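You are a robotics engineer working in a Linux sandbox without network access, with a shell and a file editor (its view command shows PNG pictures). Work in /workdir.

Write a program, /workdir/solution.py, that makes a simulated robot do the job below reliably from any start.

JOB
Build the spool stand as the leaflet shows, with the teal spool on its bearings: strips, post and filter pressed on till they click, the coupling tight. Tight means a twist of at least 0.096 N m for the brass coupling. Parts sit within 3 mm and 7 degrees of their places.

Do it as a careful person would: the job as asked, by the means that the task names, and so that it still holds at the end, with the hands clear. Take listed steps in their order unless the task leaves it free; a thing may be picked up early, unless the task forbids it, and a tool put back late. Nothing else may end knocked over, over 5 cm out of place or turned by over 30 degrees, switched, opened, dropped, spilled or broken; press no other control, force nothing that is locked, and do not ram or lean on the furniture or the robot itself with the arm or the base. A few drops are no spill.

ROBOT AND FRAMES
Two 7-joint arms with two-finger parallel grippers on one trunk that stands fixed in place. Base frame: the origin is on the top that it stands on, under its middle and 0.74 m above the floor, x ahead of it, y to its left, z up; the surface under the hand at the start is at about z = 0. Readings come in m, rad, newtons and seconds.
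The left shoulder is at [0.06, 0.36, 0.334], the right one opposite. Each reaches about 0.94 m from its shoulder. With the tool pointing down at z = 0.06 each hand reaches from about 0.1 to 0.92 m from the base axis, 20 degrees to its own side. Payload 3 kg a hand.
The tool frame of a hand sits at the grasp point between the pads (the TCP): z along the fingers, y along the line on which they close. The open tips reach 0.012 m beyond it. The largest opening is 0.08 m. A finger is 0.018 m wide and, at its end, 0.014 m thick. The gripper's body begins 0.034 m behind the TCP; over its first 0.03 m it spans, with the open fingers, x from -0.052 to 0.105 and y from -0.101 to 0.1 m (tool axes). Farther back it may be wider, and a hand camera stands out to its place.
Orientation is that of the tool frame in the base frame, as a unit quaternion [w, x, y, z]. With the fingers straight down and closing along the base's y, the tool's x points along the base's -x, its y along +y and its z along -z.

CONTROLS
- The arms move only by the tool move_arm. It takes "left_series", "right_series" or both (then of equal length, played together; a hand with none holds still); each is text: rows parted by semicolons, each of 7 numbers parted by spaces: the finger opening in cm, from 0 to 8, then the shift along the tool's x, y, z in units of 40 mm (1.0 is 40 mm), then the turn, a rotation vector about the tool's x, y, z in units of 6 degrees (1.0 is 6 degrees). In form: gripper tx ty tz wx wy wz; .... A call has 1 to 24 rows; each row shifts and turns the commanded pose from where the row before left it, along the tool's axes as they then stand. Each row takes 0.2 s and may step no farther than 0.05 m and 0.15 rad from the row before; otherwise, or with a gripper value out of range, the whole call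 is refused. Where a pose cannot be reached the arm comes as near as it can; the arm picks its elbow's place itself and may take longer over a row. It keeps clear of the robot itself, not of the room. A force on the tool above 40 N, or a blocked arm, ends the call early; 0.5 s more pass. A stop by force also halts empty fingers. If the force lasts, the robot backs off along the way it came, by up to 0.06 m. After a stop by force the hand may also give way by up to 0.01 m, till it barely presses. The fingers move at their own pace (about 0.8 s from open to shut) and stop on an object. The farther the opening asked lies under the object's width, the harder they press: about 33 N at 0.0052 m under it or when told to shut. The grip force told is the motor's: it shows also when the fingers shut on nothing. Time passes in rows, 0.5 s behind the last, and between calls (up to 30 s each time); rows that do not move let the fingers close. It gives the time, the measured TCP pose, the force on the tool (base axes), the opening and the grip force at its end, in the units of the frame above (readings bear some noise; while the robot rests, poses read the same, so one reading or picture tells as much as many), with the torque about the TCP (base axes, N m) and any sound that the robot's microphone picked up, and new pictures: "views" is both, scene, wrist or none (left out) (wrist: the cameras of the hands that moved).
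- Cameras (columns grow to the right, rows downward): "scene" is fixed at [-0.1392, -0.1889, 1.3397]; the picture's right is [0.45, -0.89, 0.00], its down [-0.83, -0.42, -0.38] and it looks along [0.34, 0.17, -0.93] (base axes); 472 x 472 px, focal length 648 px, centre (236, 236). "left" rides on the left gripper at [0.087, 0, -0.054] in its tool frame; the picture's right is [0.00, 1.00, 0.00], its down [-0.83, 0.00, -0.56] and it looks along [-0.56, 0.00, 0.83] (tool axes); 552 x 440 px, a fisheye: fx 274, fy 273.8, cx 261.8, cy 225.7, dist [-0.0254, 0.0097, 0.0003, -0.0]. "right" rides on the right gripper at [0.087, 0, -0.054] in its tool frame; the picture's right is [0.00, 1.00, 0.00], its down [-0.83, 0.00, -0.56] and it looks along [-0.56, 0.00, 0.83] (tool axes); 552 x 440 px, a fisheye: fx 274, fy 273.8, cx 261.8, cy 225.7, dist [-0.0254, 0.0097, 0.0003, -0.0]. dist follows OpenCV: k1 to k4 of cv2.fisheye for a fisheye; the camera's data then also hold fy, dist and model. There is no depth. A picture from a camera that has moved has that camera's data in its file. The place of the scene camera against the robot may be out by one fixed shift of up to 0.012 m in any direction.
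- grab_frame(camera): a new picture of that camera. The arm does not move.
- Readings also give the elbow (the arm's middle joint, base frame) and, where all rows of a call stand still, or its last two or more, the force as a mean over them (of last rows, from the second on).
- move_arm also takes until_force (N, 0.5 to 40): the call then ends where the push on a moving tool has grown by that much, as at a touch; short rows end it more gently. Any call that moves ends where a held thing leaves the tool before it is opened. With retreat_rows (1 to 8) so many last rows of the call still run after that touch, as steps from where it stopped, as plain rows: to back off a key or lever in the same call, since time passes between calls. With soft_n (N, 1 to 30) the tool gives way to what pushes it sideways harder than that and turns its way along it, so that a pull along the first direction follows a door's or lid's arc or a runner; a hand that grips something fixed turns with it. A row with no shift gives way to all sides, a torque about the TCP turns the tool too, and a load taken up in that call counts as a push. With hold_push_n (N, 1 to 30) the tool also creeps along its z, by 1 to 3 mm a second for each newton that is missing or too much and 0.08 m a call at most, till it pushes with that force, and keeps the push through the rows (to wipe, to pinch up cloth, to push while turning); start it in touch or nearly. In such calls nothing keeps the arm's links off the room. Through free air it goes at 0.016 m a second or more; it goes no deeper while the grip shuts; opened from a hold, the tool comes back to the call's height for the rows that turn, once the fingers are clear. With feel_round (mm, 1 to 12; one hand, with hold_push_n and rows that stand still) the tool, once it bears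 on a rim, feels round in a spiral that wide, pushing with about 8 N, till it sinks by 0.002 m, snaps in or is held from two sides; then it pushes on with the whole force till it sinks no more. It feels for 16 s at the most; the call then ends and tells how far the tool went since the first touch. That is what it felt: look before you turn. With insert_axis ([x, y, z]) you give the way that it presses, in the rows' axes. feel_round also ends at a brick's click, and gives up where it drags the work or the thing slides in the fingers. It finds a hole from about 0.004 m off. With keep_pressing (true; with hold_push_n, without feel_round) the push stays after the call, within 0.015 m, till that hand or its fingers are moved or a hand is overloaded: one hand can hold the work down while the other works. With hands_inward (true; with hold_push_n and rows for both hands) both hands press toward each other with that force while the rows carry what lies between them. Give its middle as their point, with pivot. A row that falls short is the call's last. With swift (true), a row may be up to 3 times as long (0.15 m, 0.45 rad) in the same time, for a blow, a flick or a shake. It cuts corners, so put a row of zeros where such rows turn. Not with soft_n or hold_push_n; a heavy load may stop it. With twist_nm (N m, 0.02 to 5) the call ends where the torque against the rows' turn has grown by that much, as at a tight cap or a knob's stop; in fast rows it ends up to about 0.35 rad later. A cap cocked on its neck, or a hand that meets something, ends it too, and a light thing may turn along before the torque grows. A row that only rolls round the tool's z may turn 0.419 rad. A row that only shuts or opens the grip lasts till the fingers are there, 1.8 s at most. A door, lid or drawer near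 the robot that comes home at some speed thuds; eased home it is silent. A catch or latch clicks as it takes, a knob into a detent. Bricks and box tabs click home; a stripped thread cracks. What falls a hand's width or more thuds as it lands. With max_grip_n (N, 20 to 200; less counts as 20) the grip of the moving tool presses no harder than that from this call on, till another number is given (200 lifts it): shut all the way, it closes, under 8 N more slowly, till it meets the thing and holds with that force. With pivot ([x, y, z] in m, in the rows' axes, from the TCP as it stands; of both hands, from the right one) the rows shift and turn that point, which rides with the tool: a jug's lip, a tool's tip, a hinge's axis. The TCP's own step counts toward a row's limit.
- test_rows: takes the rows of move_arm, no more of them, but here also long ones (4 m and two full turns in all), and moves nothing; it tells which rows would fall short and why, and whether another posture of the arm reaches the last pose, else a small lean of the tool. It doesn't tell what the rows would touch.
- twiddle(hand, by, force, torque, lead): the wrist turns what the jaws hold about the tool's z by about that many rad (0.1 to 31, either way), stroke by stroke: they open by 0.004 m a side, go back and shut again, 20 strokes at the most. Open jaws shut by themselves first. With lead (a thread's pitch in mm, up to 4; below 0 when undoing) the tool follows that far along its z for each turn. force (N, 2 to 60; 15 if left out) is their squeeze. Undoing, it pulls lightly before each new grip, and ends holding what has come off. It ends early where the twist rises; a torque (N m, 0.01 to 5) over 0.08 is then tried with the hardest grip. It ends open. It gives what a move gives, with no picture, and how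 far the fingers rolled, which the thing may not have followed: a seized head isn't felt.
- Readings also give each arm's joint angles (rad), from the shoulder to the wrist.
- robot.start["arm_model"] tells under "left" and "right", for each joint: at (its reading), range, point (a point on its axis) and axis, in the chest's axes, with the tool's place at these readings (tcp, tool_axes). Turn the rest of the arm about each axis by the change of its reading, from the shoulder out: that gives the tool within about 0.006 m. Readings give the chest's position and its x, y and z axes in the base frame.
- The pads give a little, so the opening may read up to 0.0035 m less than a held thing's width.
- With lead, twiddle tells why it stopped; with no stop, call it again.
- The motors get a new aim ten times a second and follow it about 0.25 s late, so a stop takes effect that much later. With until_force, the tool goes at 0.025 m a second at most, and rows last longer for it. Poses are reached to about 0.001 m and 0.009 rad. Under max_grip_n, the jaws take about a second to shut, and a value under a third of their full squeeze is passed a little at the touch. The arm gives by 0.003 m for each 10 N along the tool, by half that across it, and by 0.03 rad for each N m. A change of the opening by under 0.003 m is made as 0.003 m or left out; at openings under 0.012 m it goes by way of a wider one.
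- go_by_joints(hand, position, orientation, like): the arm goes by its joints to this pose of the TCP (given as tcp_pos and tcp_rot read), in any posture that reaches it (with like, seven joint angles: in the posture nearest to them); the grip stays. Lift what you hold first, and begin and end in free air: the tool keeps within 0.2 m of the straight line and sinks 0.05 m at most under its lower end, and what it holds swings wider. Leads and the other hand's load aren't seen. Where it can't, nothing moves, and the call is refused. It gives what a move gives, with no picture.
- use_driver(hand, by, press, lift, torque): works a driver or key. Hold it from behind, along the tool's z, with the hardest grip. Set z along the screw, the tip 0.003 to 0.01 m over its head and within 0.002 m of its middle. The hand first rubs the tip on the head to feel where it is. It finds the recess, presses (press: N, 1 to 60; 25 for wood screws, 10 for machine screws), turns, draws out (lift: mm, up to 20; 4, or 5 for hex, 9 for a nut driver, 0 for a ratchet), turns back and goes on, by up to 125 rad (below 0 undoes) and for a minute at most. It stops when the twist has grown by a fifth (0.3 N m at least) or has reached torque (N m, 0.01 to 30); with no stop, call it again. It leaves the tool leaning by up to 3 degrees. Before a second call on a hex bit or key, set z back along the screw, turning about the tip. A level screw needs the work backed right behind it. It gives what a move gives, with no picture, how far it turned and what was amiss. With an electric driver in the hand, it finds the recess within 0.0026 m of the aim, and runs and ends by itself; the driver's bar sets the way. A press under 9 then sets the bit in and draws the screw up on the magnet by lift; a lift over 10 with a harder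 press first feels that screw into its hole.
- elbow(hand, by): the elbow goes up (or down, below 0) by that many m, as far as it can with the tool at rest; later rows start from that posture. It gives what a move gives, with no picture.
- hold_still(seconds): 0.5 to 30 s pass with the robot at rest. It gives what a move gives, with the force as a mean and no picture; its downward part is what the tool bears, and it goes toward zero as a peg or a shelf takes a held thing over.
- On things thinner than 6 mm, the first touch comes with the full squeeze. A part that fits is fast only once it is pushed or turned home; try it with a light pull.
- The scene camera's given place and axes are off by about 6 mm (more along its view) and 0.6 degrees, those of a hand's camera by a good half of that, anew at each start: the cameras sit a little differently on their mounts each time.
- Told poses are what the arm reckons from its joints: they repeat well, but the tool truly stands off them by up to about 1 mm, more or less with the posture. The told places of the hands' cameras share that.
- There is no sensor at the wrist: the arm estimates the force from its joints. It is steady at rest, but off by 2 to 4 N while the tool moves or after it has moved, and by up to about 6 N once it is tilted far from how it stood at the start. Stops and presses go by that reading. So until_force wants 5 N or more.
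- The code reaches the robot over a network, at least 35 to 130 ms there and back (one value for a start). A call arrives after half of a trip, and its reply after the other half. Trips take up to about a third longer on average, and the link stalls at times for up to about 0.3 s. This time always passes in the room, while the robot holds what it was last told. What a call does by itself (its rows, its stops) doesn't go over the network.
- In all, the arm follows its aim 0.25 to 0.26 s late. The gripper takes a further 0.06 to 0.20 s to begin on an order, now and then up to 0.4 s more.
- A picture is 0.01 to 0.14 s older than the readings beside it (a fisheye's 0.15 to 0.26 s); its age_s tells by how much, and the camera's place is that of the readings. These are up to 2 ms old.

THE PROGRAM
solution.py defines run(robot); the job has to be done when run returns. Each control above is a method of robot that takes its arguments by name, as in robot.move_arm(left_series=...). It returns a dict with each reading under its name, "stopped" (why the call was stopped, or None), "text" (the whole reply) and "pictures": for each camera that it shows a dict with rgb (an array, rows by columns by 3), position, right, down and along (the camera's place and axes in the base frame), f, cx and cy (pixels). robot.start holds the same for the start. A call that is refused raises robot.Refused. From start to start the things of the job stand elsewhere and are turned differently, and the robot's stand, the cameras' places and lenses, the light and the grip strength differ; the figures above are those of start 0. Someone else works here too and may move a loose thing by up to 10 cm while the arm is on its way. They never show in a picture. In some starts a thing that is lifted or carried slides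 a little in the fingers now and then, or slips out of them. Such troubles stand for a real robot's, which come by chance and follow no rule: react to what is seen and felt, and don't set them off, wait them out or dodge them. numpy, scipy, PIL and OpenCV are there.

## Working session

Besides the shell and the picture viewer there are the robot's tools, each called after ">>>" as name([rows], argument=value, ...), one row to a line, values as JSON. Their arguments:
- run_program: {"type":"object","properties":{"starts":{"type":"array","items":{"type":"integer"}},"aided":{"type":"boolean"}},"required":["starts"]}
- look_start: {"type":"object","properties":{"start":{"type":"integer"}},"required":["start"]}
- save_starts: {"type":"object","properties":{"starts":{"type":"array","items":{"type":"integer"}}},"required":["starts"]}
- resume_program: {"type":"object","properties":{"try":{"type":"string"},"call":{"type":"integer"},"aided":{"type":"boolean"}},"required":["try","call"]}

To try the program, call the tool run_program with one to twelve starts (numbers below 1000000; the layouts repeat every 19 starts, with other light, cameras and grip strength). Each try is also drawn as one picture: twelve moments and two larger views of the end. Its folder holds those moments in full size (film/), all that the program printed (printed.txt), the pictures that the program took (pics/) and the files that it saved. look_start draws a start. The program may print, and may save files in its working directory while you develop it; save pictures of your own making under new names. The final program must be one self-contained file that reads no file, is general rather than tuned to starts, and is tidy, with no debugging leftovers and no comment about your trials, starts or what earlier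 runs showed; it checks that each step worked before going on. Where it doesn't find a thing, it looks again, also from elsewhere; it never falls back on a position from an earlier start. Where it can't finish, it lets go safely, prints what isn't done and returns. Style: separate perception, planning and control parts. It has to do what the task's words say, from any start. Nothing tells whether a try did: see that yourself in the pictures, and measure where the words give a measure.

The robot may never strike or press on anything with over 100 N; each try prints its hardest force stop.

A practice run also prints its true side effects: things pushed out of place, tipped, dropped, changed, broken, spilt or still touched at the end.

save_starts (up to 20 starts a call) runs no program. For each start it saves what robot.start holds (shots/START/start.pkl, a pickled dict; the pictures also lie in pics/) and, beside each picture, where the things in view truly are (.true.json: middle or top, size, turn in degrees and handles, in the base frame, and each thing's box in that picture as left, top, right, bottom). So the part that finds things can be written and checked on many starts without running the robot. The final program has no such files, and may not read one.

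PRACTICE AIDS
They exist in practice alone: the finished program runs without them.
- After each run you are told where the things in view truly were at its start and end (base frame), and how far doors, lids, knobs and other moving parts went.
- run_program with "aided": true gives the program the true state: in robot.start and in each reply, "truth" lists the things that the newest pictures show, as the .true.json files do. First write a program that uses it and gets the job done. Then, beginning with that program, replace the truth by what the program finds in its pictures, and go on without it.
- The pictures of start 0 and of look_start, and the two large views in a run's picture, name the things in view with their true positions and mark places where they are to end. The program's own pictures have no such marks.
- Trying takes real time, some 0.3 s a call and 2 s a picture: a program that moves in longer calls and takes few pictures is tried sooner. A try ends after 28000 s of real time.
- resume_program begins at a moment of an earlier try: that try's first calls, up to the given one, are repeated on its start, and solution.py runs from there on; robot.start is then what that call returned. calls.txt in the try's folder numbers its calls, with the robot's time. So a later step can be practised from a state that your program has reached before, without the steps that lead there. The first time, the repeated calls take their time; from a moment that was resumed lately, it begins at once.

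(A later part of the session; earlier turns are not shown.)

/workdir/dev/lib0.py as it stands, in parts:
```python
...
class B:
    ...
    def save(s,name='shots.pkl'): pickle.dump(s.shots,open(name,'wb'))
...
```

>>> run_program(starts=[100,101,102,103,104,105,106,107,108,109])

```text
start 100: the program ran to its end; ended at 1653 s after 1218 calls; force stops 0; side effects: none; picture: runs/083_start100/film.png
truly, at the start (base frame, m): white stand base middle [0.395, -0.046, 0.007], turned 90.0 degrees; blue side frame middle [0.301, 0.09, 0.012], turned -137.0 degrees; blue side frame middle [0.391, 0.301, 0.012], turned 57.0 degrees; ball bearing middle [0.263, -0.137, 0.015], turned -116.0 degrees; ball bearing middle [0.301, -0.155, 0.015], turned -116.0 degrees; ball bearing middle [0.339, -0.174, 0.015], turned -116.0 degrees; ball bearing middle [0.377, -0.192, 0.015], turned -116.0 degrees; teal filament spool middle [0.38, -0.283, 0.084], turned 6.0 degrees; yellow cover strip middle [0.426, 0.109, 0.005], turned -90.0 degrees; yellow cover strip middle [0.488, 0.083, 0.005], turned -86.0 degrees; blue guide post middle [0.207, 0.324, 0.01], turned -177.0 degrees; brass coupling middle [0.584, 0.279, 0.009], turned 122.0 degrees; pink dust filter middle [0.115, 0.197, 0.011], turned 176.0 degrees; leaflet middle [0.634, -0.02, 0.133], turned -90.0 degrees; blue radio module middle [0.425, -0.395, 0.007], turned -90.0 degrees; grey spool chock middle [0.38, -0.283, 0.011], turned -84.0 degrees
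truly, at the end (base frame, m): white stand base middle [0.357, -0.019, 0.007], turned 89.0 degrees; blue side frame middle [0.383, -0.045, 0.027], turned -1.0 degrees; blue side frame middle [0.384, 0.005, 0.027], turned 179.0 degrees; teal filament spool middle [0.384, -0.02, 0.116], turned 179.0 degrees; yellow cover strip middle [0.383, -0.057, 0.037], turned -1.0 degrees; blue guide post middle [0.281, -0.018, 0.042], turned -91.0 degrees; pink dust filter middle [0.281, -0.018, 0.101], turned -147.0 degrees; leaflet middle [0.634, -0.02, 0.133], turned -90.0 degrees; purple motor driver middle [0.315, -0.395, 0.011], turned -90.0 degrees; green motor driver middle [0.365, -0.395, 0.011], turned -90.0 degrees; green motor driver middle [0.315, -0.45, 0.011], turned -90.0 degrees; grey spool chock middle [0.38, -0.283, 0.011], turned -84.0 degrees; purple motor driver middle [0.365, -0.45, 0.011], turned -90.0 degrees
Trouble: the filter lies the other way round.
The stand is built.

start 101: the program ran to its end; ended at 1519 s after 1124 calls; force stops 0; side effects: none; picture: runs/083_start101/film.png
truly, at the start (base frame, m): white stand base middle [0.356, -0.013, 0.007], turned -99.0 degrees; blue side frame middle [0.194, 0.147, 0.012], turned -14.0 degrees; blue side frame middle [0.203, 0.346, 0.012], turned 62.0 degrees; ball bearing middle [0.371, -0.137, 0.015], turned -121.0 degrees; ball bearing middle [0.408, -0.158, 0.015], turned -121.0 degrees; ball bearing middle [0.444, -0.179, 0.015], turned -121.0 degrees; ball bearing middle [0.48, -0.201, 0.015], turned -121.0 degrees; teal filament spool middle [0.393, -0.302, 0.084], turned -27.0 degrees; yellow cover strip middle [0.42, 0.136, 0.005], turned -83.0 degrees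; yellow cover strip middle [0.499, 0.065, 0.005], turned -99.0 degrees; blue guide post middle [0.339, 0.219, 0.01], turned -45.0 degrees; brass coupling middle [0.474, 0.244, 0.009], turned 49.0 degrees; pink dust filter middle [0.41, 0.248, 0.011], turned -70.0 degrees; blue radio module middle [0.425, -0.395, 0.007], turned -90.0 degrees; grey spool chock middle [0.393, -0.302, 0.011], turned -117.0 degrees; green motor driver middle [0.415, -0.45, 0.011], turned -90.0 degrees
truly, at the end (base frame, m): white stand base middle [0.356, -0.014, 0.007], turned -103.0 degrees; blue side frame middle [0.325, -0.032, 0.027], turned -13.0 degrees; blue side frame middle [0.336, 0.017, 0.027], turned 167.0 degrees; ball bearing middle [0.28, -0.025, 0.037], turned -11.0 degrees; ball bearing middle [0.368, -0.046, 0.037], turned -11.0 degrees; teal filament spool middle [0.331, -0.006, 0.116], turned -13.0 degrees; yellow cover strip middle [0.322, -0.043, 0.037], turned -13.0 degrees; yellow cover strip middle [0.338, 0.028, 0.037], turned -13.0 degrees; blue guide post middle [0.43, -0.031, 0.042], turned -102.0 degrees; brass coupling middle [0.43, -0.031, 0.083], turned 115.0 degrees; pink dust filter middle [0.43, -0.031, 0.101], turned -13.0 degrees; grey bearing holder middle [0.426, -0.169, 0.008], turned -121.0 degrees; leaflet middle [0.634, -0.02, 0.133], turned -90.0 degrees; grey spool chock middle [0.393, -0.302, 0.011], turned -117.0 degrees
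Trouble: the bearing is not where it should be.
The stand is built.

start 102: the program ran to its end; ended at 1665 s after 1210 calls; force stops 0; side effects: none; picture: runs/083_start102/film.png
truly, at the start (base frame, m): white stand base middle [0.204, -0.043, 0.007], turned 63.0 degrees; blue side frame middle [0.146, 0.184, 0.012], turned -57.0 degrees; blue side frame middle [0.346, 0.138, 0.012], turned 99.0 degrees; ball bearing middle [0.357, -0.142, 0.015], turned -73.0 degrees; ball bearing middle [0.397, -0.13, 0.015], turned -73.0 degrees; ball bearing middle [0.437, -0.118, 0.015], turned -73.0 degrees; ball bearing middle [0.478, -0.106, 0.015], turned -73.0 degrees; teal filament spool middle [0.365, -0.247, 0.084], turned 11.0 degrees; yellow cover strip middle [0.422, 0.133, 0.005], turned -101.0 degrees; yellow cover strip middle [0.483, 0.15, 0.005], turned -90.0 degrees; blue guide post middle [0.253, 0.336, 0.01], turned -111.0 degrees; brass coupling middle [0.44, 0.291, 0.009], turned -144.0 degrees; pink dust filter middle [0.375, 0.037, 0.011], turned 122.0 degrees; leaflet middle [0.619, -0.019, 0.133], turned -89.0 degrees; blue radio module middle [0.425, -0.395, 0.007], turned -90.0 degrees; grey spool chock middle [0.365, -0.247, 0.011], turned -79.0 degrees
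truly, at the end (base frame, m): white stand base middle [0.282, -0.002, 0.007], turned 65.0 degrees; blue side frame middle [0.295, -0.036, 0.027], turned -25.0 degrees; blue side frame middle [0.317, 0.01, 0.027], turned 155.0 degrees; ball bearing middle [0.253, -0.019, 0.037], turned -23.0 degrees; teal filament spool middle [0.306, -0.012, 0.116], turned 155.0 degrees; yellow cover strip middle [0.29, -0.046, 0.037], turned -25.0 degrees; blue guide post middle [0.213, 0.031, 0.042], turned -114.0 degrees; pink dust filter middle [0.213, 0.031, 0.101], turned -75.0 degrees
The stand is built.

start 103: the program ran to its end; ended at 1481 s after 1138 calls; force stops 0; side effects: none; picture: runs/083_start103/film.png
truly, at the start (base frame, m): white stand base middle [0.398, 0.093, 0.007], turned -101.0 degrees; blue side frame middle [0.201, 0.249, 0.012], turned -102.0 degrees; blue side frame middle [0.157, 0.055, 0.012], turned -115.0 degrees; ball bearing middle [0.221, -0.072, 0.015], turned -82.0 degrees; ball bearing middle [0.263, -0.066, 0.015], turned -82.0 degrees; ball bearing middle [0.304, -0.06, 0.015], turned -82.0 degrees; ball bearing middle [0.346, -0.055, 0.015], turned -82.0 degrees; teal filament spool middle [0.243, -0.18, 0.084], turned 6.0 degrees; yellow cover strip middle [0.369, 0.287, 0.005], turned -60.0 degrees; yellow cover strip middle [0.443, 0.244, 0.005], turned -91.0 degrees; blue guide post middle [0.356, 0.417, 0.01], turned 149.0 degrees; brass coupling middle [0.524, 0.314, 0.009], turned 178.0 degrees; pink dust filter middle [0.541, 0.445, 0.011], turned 151.0 degrees; leaflet middle [0.62, 0.073, 0.133], turned -88.0 degrees; grey bearing holder middle [0.284, -0.063, 0.008], turned -82.0 degrees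; blue radio module middle [0.425, -0.295, 0.007], turned -90.0 degrees
truly, at the end (base frame, m): white stand base middle [0.395, 0.094, 0.007], turned -100.0 degrees; blue side frame middle [0.365, 0.074, 0.027], turned -10.0 degrees; blue side frame middle [0.373, 0.123, 0.027], turned 170.0 degrees; teal filament spool middle [0.369, 0.098, 0.116], turned -10.0 degrees; yellow cover strip middle [0.363, 0.062, 0.037], turned 170.0 degrees; yellow cover strip middle [0.375, 0.135, 0.037], turned -10.0 degrees; blue guide post middle [0.47, 0.082, 0.042], turned 81.0 degrees; brass coupling middle [0.47, 0.082, 0.083], turned 51.0 degrees; pink dust filter middle [0.47, 0.082, 0.101], turned 140.0 degrees; green motor driver middle [0.365, -0.295, 0.011], turned -90.0 degrees; blue radio module middle [0.425, -0.295, 0.007], turned -90.0 degrees; purple motor driver middle [0.315, -0.295, 0.011], turned -90.0 degrees; grey spool chock middle [0.243, -0.18, 0.011], turned -84.0 degrees; grey bearing holder middle [0.284, -0.063, 0.008], turned -82.0 degrees; purple motor driver middle [0.365, -0.35, 0.011], turned -90.0 degrees; green motor driver middle [0.415, -0.35, 0.011], turned -90.0 degrees
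The stand is built.

start 104: the program ran to its end; ended at 1777 s after 1322 calls; force stops 0; side effects: none; picture: runs/083_start104/film.png
truly, at the start (base frame, m): white stand base middle [0.181, 0.113, 0.007], turned -46.0 degrees; blue side frame middle [0.47, 0.411, 0.012], turned -97.0 degrees; blue side frame middle [0.388, 0.027, 0.012], turned 112.0 degrees; ball bearing middle [0.211, -0.115, 0.015], turned -91.0 degrees; ball bearing middle [0.253, -0.116, 0.015], turned -91.0 degrees; ball bearing middle [0.295, -0.117, 0.015], turned -91.0 degrees; ball bearing middle [0.337, -0.117, 0.015], turned -91.0 degrees; teal filament spool middle [0.346, -0.195, 0.084], turned 9.0 degrees; yellow cover strip middle [0.362, 0.18, 0.005], turned -109.0 degrees; yellow cover strip middle [0.437, 0.242, 0.005], turned -88.0 degrees; blue guide post middle [0.279, 0.317, 0.01], turned -92.0 degrees; brass coupling middle [0.173, 0.366, 0.009], turned 52.0 degrees; pink dust filter middle [0.294, 0.252, 0.011], turned -22.0 degrees; leaflet middle [0.573, 0.075, 0.133], turned -91.0 degrees; grey spool chock middle [0.346, -0.195, 0.011], turned -81.0 degrees; grey bearing holder middle [0.274, -0.116, 0.008], turned -91.0 degrees
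truly, at the end (base frame, m): white stand base middle [0.303, 0.12, 0.007], turned -62.0 degrees; blue side frame middle [0.292, 0.085, 0.027], turned 28.0 degrees; blue side frame middle [0.269, 0.13, 0.027], turned -152.0 degrees; ball bearing middle [0.254, 0.061, 0.037], turned 28.0 degrees; ball bearing middle [0.333, 0.104, 0.037], turned -153.0 degrees; teal filament spool middle [0.28, 0.109, 0.116], turned 28.0 degrees; yellow cover strip middle [0.297, 0.075, 0.037], turned 28.0 degrees; yellow cover strip middle [0.263, 0.14, 0.037], turned -152.0 degrees; blue guide post middle [0.371, 0.155, 0.042], turned 118.0 degrees; brass coupling middle [0.371, 0.155, 0.083], turned 148.0 degrees; pink dust filter middle [0.371, 0.155, 0.101], turned 110.0 degrees; leaflet middle [0.573, 0.075, 0.133], turned -91.0 degrees; grey spool chock middle [0.346, -0.195, 0.011], turned -81.0 degrees; blue radio module middle [0.375, -0.345, 0.007], turned -90.0 degrees; grey bearing holder middle [0.274, -0.116, 0.008], turned -91.0 degrees; green motor driver middle [0.315, -0.345, 0.011], turned -90.0 degrees
The stand is built.

start 105: the program ran to its end; ended at 1472 s after 1102 calls; force stops 0; side effects: none; picture: runs/083_start105/film.png
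truly, at the start (base frame, m): white stand base middle [0.199, 0.019, 0.007], turned -14.0 degrees; blue side frame middle [0.294, 0.232, 0.012], turned 4.0 degrees; blue side frame middle [0.364, -0.017, 0.012], turned 79.0 degrees; ball bearing middle [0.277, -0.155, 0.015], turned -101.0 degrees; ball bearing middle [0.318, -0.163, 0.015], turned -101.0 degrees; ball bearing middle [0.359, -0.171, 0.015], turned -101.0 degrees; ball bearing middle [0.4, -0.179, 0.015], turned -101.0 degrees; teal filament spool middle [0.404, -0.281, 0.084], turned 10.0 degrees; yellow cover strip middle [0.403, 0.19, 0.005], turned -96.0 degrees; yellow cover strip middle [0.469, 0.182, 0.005], turned -77.0 degrees; blue guide post middle [0.461, 0.035, 0.01], turned 46.0 degrees; brass coupling middle [0.44, 0.288, 0.009], turned -11.0 degrees; pink dust filter middle [0.265, 0.309, 0.011], turned -99.0 degrees; leaflet middle [0.612, 0.022, 0.133], turned -90.0 degrees; grey spool chock middle [0.404, -0.281, 0.011], turned -80.0 degrees; blue radio module middle [0.425, -0.395, 0.007], turned -90.0 degrees
truly, at the end (base frame, m): white stand base middle [0.301, 0.084, 0.007], turned -15.0 degrees; blue side frame middle [0.27, 0.065, 0.027], turned -105.0 degrees; blue side frame middle [0.319, 0.053, 0.027], turned 75.0 degrees; teal filament spool middle [0.295, 0.059, 0.116], turned 75.0 degrees; yellow cover strip middle [0.33, 0.05, 0.037], turned -105.0 degrees; yellow cover strip middle [0.259, 0.068, 0.037], turned -105.0 degrees; blue guide post middle [0.32, 0.158, 0.042], turned 165.0 degrees; pink dust filter middle [0.32, 0.158, 0.101], turned -4.0 degrees; grey bearing holder middle [0.338, -0.167, 0.008], turned -101.0 degrees; leaflet middle [0.612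, 0.022, 0.133], turned -90.0 degrees; grey spool chock middle [0.404, -0.281, 0.011], turned -80.0 degrees; green motor driver middle [0.365, -0.395, 0.011], turned -90.0 degrees; blue radio module middle [0.425, -0.395, 0.007], turned -90.0 degrees; purple motor driver middle [0.315, -0.395, 0.011], turned -90.0 degrees
The stand is built.

start 106: the program ran to its end; ended at 1652 s after 1264 calls; force stops 1, the hardest at 40 N; side effects: none; picture: runs/083_start106/film.png
truly, at the start (base frame, m): white stand base middle [0.302, -0.02, 0.007], turned 2.0 degrees; blue side frame middle [0.234, 0.206, 0.012], turned 104.0 degrees; blue side frame middle [0.373, 0.305, 0.012], turned -161.0 degrees; ball bearing middle [0.245, -0.172, 0.015], turned -81.0 degrees; ball bearing middle [0.286, -0.166, 0.015], turned -81.0 degrees; ball bearing middle [0.328, -0.159, 0.015], turned -81.0 degrees; ball bearing middle [0.369, -0.153, 0.015], turned -81.0 degrees; teal filament spool middle [0.34, -0.264, 0.084], turned 2.0 degrees; yellow cover strip middle [0.403, 0.123, 0.005], turned -89.0 degrees; yellow cover strip middle [0.48, 0.188, 0.005], turned -103.0 degrees; blue guide post middle [0.316, 0.16, 0.01], turned -9.0 degrees; brass coupling middle [0.478, 0.098, 0.009], turned 177.0 degrees; pink dust filter middle [0.483, 0.349, 0.011], turned 75.0 degrees; leaflet middle [0.626, 0.007, 0.133], turned -88.0 degrees; grey spool chock middle [0.34, -0.264, 0.011], turned -88.0 degrees
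truly, at the end (base frame, m): white stand base middle [0.318, 0.02, 0.007], turned -2.0 degrees; blue side frame middle [0.342, -0.006, 0.027], turned 88.0 degrees; blue side frame middle [0.292, -0.005, 0.027], turned -92.0 degrees; ball bearing middle [0.29, 0.04, 0.037], turned -93.0 degrees; ball bearing middle [0.288, -0.05, 0.037], turned 89.0 degrees; ball bearing middle [0.343, -0.052, 0.037], turned 90.0 degrees; ball bearing middle [0.346, 0.039, 0.037], turned 88.0 degrees; teal filament spool middle [0.317, -0.006, 0.116], turned 88.0 degrees; yellow cover strip middle [0.354, -0.007, 0.037], turned -92.0 degrees; yellow cover strip middle [0.28, -0.004, 0.037], turned -92.0 degrees; blue guide post middle [0.32, 0.096, 0.042], turned -2.0 degrees; brass coupling middle [0.32, 0.096, 0.083], turned 149.0 degrees; pink dust filter middle [0.32, 0.096, 0.101], turned -122.0 degrees; leaflet middle [0.626, 0.007, 0.133], turned -88.0 degrees; grey spool chock middle [0.34, -0.264, 0.011], turned -87.0 degrees; grey bearing holder middle [0.307, -0.163, 0.008], turned -81.0 degrees
Trouble: the right hand is shut and empty.
Trouble: the filter lies the other way round.
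The stand is built.

start 107: the program ran to its end; ended at 1529 s after 1076 calls; force stops 0; side effects: none; picture: runs/083_start107/film.png
truly, at the start (base frame, m): white stand base middle [0.309, -0.011, 0.007], turned -92.0 degrees; blue side frame middle [0.077, 0.128, 0.012], turned -173.0 degrees; blue side frame middle [0.322, 0.292, 0.012], turned 99.0 degrees; ball bearing middle [0.226, -0.153, 0.015], turned -90.0 degrees; ball bearing middle [0.268, -0.153, 0.015], turned -90.0 degrees; ball bearing middle [0.31, -0.153, 0.015], turned -90.0 degrees; ball bearing middle [0.352, -0.152, 0.015], turned -90.0 degrees; teal filament spool middle [0.402, -0.247, 0.084], turned 6.0 degrees; yellow cover strip middle [0.413, 0.16, 0.005], turned -102.0 degrees; yellow cover strip middle [0.471, 0.153, 0.005], turned -88.0 degrees; blue guide post middle [0.404, 0.306, 0.01], turned 16.0 degrees; brass coupling middle [0.36, 0.388, 0.009], turned -175.0 degrees; pink dust filter middle [0.207, 0.116, 0.011], turned -59.0 degrees; leaflet middle [0.623, -0.049, 0.133], turned -93.0 degrees; grey spool chock middle [0.402, -0.247, 0.011], turned -84.0 degrees; blue radio module middle [0.425, -0.395, 0.007], turned -90.0 degrees
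truly, at the end (base frame, m): white stand base middle [0.313, -0.01, 0.007], turned -92.0 degrees; blue side frame middle [0.288, 0.016, 0.027], turned 178.0 degrees; blue side frame middle [0.287, -0.034, 0.027], turned -2.0 degrees; teal filament spool middle [0.288, -0.01, 0.116], turned -2.0 degrees; yellow cover strip middle [0.286, -0.046, 0.037], turned -2.0 degrees; yellow cover strip middle [0.289, 0.027, 0.037], turned 178.0 degrees; blue guide post middle [0.389, -0.013, 0.042], turned 87.0 degrees; pink dust filter middle [0.389, -0.013, 0.101], turned 119.0 degrees; green motor driver middle [0.415, -0.45, 0.011], turned -90.0 degrees; purple motor driver middle [0.365, -0.45, 0.011], turned -90.0 degrees; green motor driver middle [0.365, -0.395, 0.011], turned -90.0 degrees; blue radio module middle [0.425, -0.395, 0.007], turned -90.0 degrees; green motor driver middle [0.315, -0.45, 0.011], turned -90.0 degrees; purple motor driver middle [0.315, -0.395, 0.011], turned -90.0 degrees; grey spool chock middle [0.402, -0.247, 0.011], turned -84.0 degrees; leaflet middle [0.634, -0.62, 0.133], turned -90.0 degrees
The stand is built.

start 108: the program ran to its end; ended at 1854 s after 1329 calls; force stops 0; side effects: none; picture: runs/083_start108/film.png
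truly, at the start (base frame, m): white stand base middle [0.192, -0.054, 0.007], turned -102.0 degrees; blue side frame middle [0.177, 0.103, 0.012], turned 30.0 degrees; blue side frame middle [0.206, 0.339, 0.012], turned -126.0 degrees; ball bearing middle [0.15, -0.196, 0.015], turned -87.0 degrees; ball bearing middle [0.192, -0.195, 0.015], turned -87.0 degrees; ball bearing middle [0.234, -0.193, 0.015], turned -87.0 degrees; ball bearing middle [0.276, -0.191, 0.015], turned -87.0 degrees; teal filament spool middle [0.301, -0.297, 0.084], turned -22.0 degrees; yellow cover strip middle [0.355, 0.164, 0.005], turned -123.0 degrees; yellow cover strip middle [0.43, 0.134, 0.005], turned -91.0 degrees; blue guide post middle [0.413, -0.072, 0.01], turned 27.0 degrees; brass coupling middle [0.549, 0.231, 0.009], turned 77.0 degrees; pink dust filter middle [0.467, 0.255, 0.011], turned 48.0 degrees; leaflet middle [0.568, -0.013, 0.133], turned -90.0 degrees; grey spool chock middle [0.301, -0.297, 0.011], turned -112.0 degrees; blue radio module middle [0.375, -0.395, 0.007], turned -90.0 degrees
truly, at the end (base frame, m): white stand base middle [0.302, 0.02, 0.007], turned -56.0 degrees; blue side frame middle [0.294, -0.015, 0.027], turned 34.0 degrees; blue side frame middle [0.266, 0.027, 0.027], turned -146.0 degrees; ball bearing middle [0.302, 0.054, 0.037], turned 34.0 degrees; ball bearing middle [0.227, 0.005, 0.037], turned -146.0 degrees; teal filament spool middle [0.281, 0.004, 0.116], turned 34.0 degrees; yellow cover strip middle [0.3, -0.025, 0.037], turned -146.0 degrees; yellow cover strip middle [0.26, 0.036, 0.037], turned 34.0 degrees; blue guide post middle [0.365, 0.062, 0.042], turned 124.0 degrees; brass coupling middle [0.365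, 0.062, 0.083], turned 154.0 degrees; pink dust filter middle [0.365, 0.062, 0.101], turned 84.0 degrees; leaflet middle [0.568, -0.013, 0.133], turned -90.0 degrees; leaflet middle [0.584, -0.62, 0.133], turned -90.0 degrees
Trouble: the right hand is shut and empty.
Trouble: the filter lies the other way round.
The stand is built.

start 109: the program ran to its end; ended at 1524 s after 1086 calls; force stops 0; side effects: none; picture: runs/083_start109/film.png
truly, at the start (base frame, m): white stand base middle [0.368, -0.011, 0.007], turned 100.0 degrees; blue side frame middle [0.192, -0.069, 0.012], turned -64.0 degrees; blue side frame middle [0.229, 0.292, 0.012], turned -174.0 degrees; ball bearing middle [0.247, -0.189, 0.015], turned -87.0 degrees; ball bearing middle [0.289, -0.187, 0.015], turned -87.0 degrees; ball bearing middle [0.331, -0.185, 0.015], turned -87.0 degrees; ball bearing middle [0.373, -0.183, 0.015], turned -87.0 degrees; teal filament spool middle [0.319, -0.277, 0.084], turned 4.0 degrees; yellow cover strip middle [0.337, 0.14, 0.005], turned -68.0 degrees; yellow cover strip middle [0.414, 0.142, 0.005], turned -90.0 degrees; blue guide post middle [0.388, 0.297, 0.01], turned -167.0 degrees; brass coupling middle [0.457, 0.312, 0.009], turned 132.0 degrees; pink dust filter middle [0.204, 0.129, 0.011], turned 121.0 degrees; leaflet middle [0.622, -0.037, 0.133], turned -90.0 degrees; blue radio module middle [0.425, -0.395, 0.007], turned -90.0 degrees; green motor driver middle [0.365, -0.395, 0.011], turned -90.0 degrees
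truly, at the end (base frame, m): white stand base middle [0.365, -0.014, 0.007], turned 100.0 degrees; blue side frame middle [0.386, 0.016, 0.027], turned -170.0 degrees; blue side frame middle [0.395, -0.034, 0.027], turned 10.0 degrees; teal filament spool middle [0.391, -0.009, 0.116], turned -170.0 degrees; yellow cover strip middle [0.384, 0.027, 0.037], turned -170.0 degrees; yellow cover strip middle [0.397, -0.045, 0.037], turned -170.0 degrees; blue guide post middle [0.29, -0.027, 0.042], turned 100.0 degrees; pink dust filter middle [0.29, -0.027, 0.101], turned 129.0 degrees; leaflet middle [0.622, -0.037, 0.133], turned -90.0 degrees; leaflet middle [0.634, -0.62, 0.133], turned -90.0 degrees; blue radio module middle [0.425, -0.395, 0.007], turned -90.0 degrees; green motor driver middle [0.415, -0.45, 0.011], turned -90.0 degrees
Trouble: the filter lies the other way round.
The stand is built.
```

```bash
cd /workdir; ls runs/083_start100 runs/083_start100/film; ls runs/083_start100/pics | tail -8; tail -12 runs/083_start100/calls.txt | cut -c1-260; grep -n "twiddle" runs/083_start100/calls.txt | tail -3 | cut -c1-400; ls dev | head -80
```

```text
runs/083_start100:
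calls.txt
film
film.png
pics
printed.txt
solution.py

runs/083_start100/film:
00_0s.png
01_64s.png
02_112s.png
03_176s.png
04_270s.png
05_415s.png
06_569s.png
07_779s.png
08_960s.png
09_1183s.png
10_1388s.png
11_1653s.png
982_left.json
982_left.png
983_right.json
983_right.png
990_left.json
990_left.png
991_right.json
991_right.png
1207 1639.2 s move_arm
1208 1640.0 s move_arm
1209 1640.7 s move_arm
1210 1643.5 s move_arm
1211 1644.7 s move_arm
1212 1646.1 s move_arm
1213 1647.1 s move_arm
1214 1648.2 s hold_still
1215 1648.3 s grab_frame
1216 1648.4 s grab_frame
1217 1651.0 s go_by_joints
1218 1652.9 s go_by_joints
1000:1000 1361.2 s twiddle
1002:1002 1376.9 s twiddle
1003:1003 1388.5 s twiddle
brief.sh
build.py
crop.py
dbg.py
drops.sh
ed.py
final_v1.py
fits.py
harness.py
kin0.py
last.sh
lib0.py
load.py
mkcells.py
mock.py
p_foot.py
par.sh
plot.py
pview.py
refine.py
revs.py
src
src_ctx10
src_ctx11
src_ctx16
src_ctx18
src_ctx5
strips.sh
t1.py
t_find.py
t_find2.py
t_fit.py
t_fits.py
t_plan.py
t_spool.py
t_stray.py
unused.py
vis.py
x1.py
x2.py
x_bear.py
x_drop.py
x_foot.py
x_foot2.py
x_leaf.py
x_probe.py
x_strip.py
x_survey.py
xlib.py
```

View /workdir/runs/083_start100/film.png

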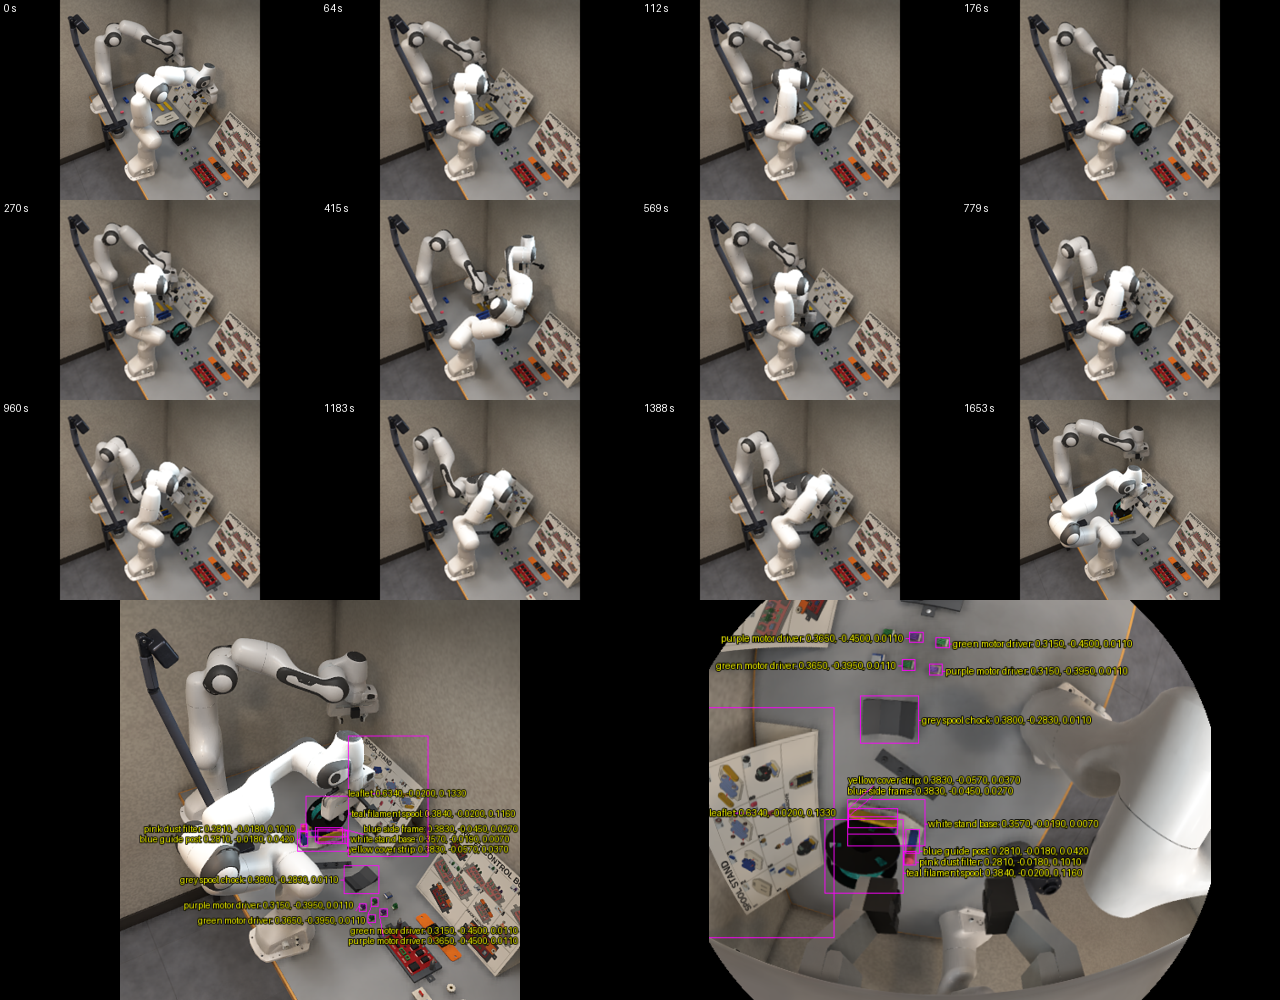

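```bash
cd /workdir; export OMP_NUM_THREADS=1; ls runs/083_start100/pics | sort -n | tail -6; ls runs/083_start100/pics | wc -l
cat > dev/endviews.py <<'E'
import sys,glob,json,os,numpy as np,cv2
from PIL import Image,ImageDraw
# usage: out.png RUN:x:y ...   crops the last pictures of both hands round the stand
tiles=[]
for a in sys.argv[2:]:
    run,x,y=a.split(':'); p=np.array([float(x),float(y),0.06])
    for side in('left','right'):
        fs=sorted(glob.glob(f'runs/{run}/pics/*_{side}.png'),key=lambda f:int(os.path.basename(f).split('_')[0]))
        f=fs[-1]; j=json.load(open(f[:-3]+'json')); im=np.array(Image.open(f).convert('RGB'))
        R=np.array([j['right'],j['down'],j['along']]); c=R@(p-j['position']); z=c/np.linalg.norm(c)
        up=R@np.array([0,0,-1.]); xx=np.cross(up,z); xx/=np.linalg.norm(xx); yy=np.cross(z,xx)
        N=320; F=N*np.linalg.norm(c)/0.25; u,v=np.meshgrid(np.arange(N)-N/2,np.arange(N)-N/2)
        d=u[...,None]/F*xx+v[...,None]/F*yy+z; r=np.hypot(d[...,0],d[...,1]); th=np.arctan2(r,d[...,2]); k=j['dist']
        td=th*(1+k[0]*th**2+k[1]*th**4+k[2]*th**6)
        o=cv2.remap(im,(j['f']*td*d[...,0]/r+j['cx']).astype('f4'),(j['fy']*td*d[...,1]/r+j['cy']).astype('f4'),cv2.INTER_CUBIC)
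        t=Image.fromarray(np.clip(o*1.35,0,255).astype('u1')); ImageDraw.Draw(t).text((3,3),f'{run} {os.path.basename(f)}',fill='yellow'); tiles.append(np.array(t))
while len(tiles)%4: tiles.append(tiles[0]*0)
Image.fromarray(np.vstack([np.hstack(tiles[i:i+4]) for i in range(0,len(tiles),4)])).save(sys.argv[1])
E
python3 dev/endviews.py /tmp/e1.png 083_start100:0.357:-0.019 083_start101:0.356:-0.014 083_start102:0.282:-0.002 083_start103:0.395:0.094 083_start104:0.303:0.12 083_start105:0.301:0.084
python3 dev/endviews.py /tmp/e2.png 083_start106:0.318:0.02 083_start107:0.313:-0.01 083_start108:0.302:0.02 083_start109:0.365:-0.014
cat > dev/measure.py <<'E'
import numpy as np,sys
# rows: start | base x y yaw | name x y z yaw ...
ideal={'f':((25,-26,27),),'b':((27.5,19.2,37),(27.5,-71.2,37)),'s':((37,-26,37),),'o':((0,-26,116),),'p':((0,76,42),),'c':((0,76,83),),'l':((0,76,101),)}
for line in open(sys.argv[1]):
    t=line.split('|'); bx,by,ba=map(float,t[1].split()); a=np.radians(ba); worst=(0,''); wa=0; seen=''
    for e in t[2:]:
        n,x,y,z,yaw=e.split(); d=np.array([float(x)-bx,float(y)-by]); u,v=d@[np.cos(a),np.sin(a)],d@[-np.sin(a),np.cos(a)]
        err=min(np.linalg.norm(np.array([abs(u),v,float(z)])-i) for i in ideal[n]); worst=max(worst,(round(err,1),n)); seen+=n
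        if n in 'fsop': wa=max(wa,abs((float(yaw)-ba+45)%90-45))
    print(t[0],'worst',worst,'angle',wa,'in view',seen)
E
cat > /tmp/m083.txt <<'E'
100|357 -19 89|f 383 -45 27 -1|f 384 5 27 179|o 384 -20 116 179|s 383 -57 37 -1|p 281 -18 42 -91|l 281 -18 101 0
101|356 -14 -103|f 325 -32 27 -13|f 336 17 27 167|b 280 -25 37 0|b 368 -46 37 0|o 331 -6 116 -13|s 322 -43 37 -13|s 338 28 37 -13|p 430 -31 42 -102|c 430 -31 83 0|l 430 -31 101 0
102|282 -2 65|f 295 -36 27 -25|f 317 10 27 155|b 253 -19 37 0|o 306 -12 116 155|s 290 -46 37 -25|p 213 31 42 -114|l 213 31 101 0
103|395 94 -100|f 365 74 27 -10|f 373 123 27 170|o 369 98 116 -10|s 363 62 37 170|s 375 135 37 -10|p 470 82 42 81|c 470 82 83 0|l 470 82 101 0
104|303 120 -62|f 292 85 27 28|f 269 130 27 -152|b 254 61 37 0|b 333 104 37 0|o 280 109 116 28|s 297 75 37 28|s 263 140 37 -152|p 371 155 42 118|c 371 155 83 0|l 371 155 101 0
105|301 84 -15|f 270 65 27 -105|f 319 53 27 75|o 295 59 116 75|s 330 50 37 -105|s 259 68 37 -105|p 320 158 42 165|l 320 158 101 0
106|318 20 -2|f 342 -6 27 88|f 292 -5 27 -92|b 290 40 37 0|b 288 -50 37 0|b 343 -52 37 0|b 346 39 37 0|o 317 -6 116 88|s 354 -7 37 -92|s 280 -4 37 -92|p 320 96 42 -2|c 320 96 83 0|l 320 96 101 0
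107|313 -10 -92|f 288 16 27 178|f 287 -34 27 -2|o 288 -10 116 -2|s 286 -46 37 -2|s 289 27 37 178|p 389 -13 42 87|l 389 -13 101 0
108|302 20 -56|f 294 -15 27 34|f 266 27 27 -146|b 302 54 37 0|b 227 5 37 0|o 281 4 116 34|s 300 -25 37 -146|s 260 36 37 34|p 365 62 42 124|c 365 62 83 0|l 365 62 101 0
109|365 -14 100|f 386 16 27 -170|f 395 -34 27 10|o 391 -9 116 -170|s 384 27 37 -170|s 397 -45 37 -170|p 290 -27 42 100|l 290 -27 101 0
E
python3 dev/measure.py /tmp/m083.txt
```

```text
1268_right.json
1268_right.png
1279_left.json
1279_left.png
1280_right.json
1280_right.png
500
100 worst (np.float64(1.1), 'o') angle 0 in view ffospl
101 worst (np.float64(2.2), 'o') angle 1.0 in view ffbbosspcl
102 worst (np.float64(1.1), 'o') angle 1.0 in view ffbospl
103 worst (np.float64(1.2), 'p') angle 1.0 in view ffosspcl
104 worst (np.float64(1.6), 'b') angle 0 in view ffbbosspcl
105 worst (np.float64(0.9), 'p') angle 0 in view ffosspl
106 worst (np.float64(1.2), 'b') angle 0 in view ffbbbbosspcl
107 worst (np.float64(1.3), 'o') angle 1.0 in view ffosspl
108 worst (np.float64(2.1), 'b') angle 0 in view ffbbosspcl
109 worst (np.float64(0.9), 's') angle 0 in view ffosspl
```

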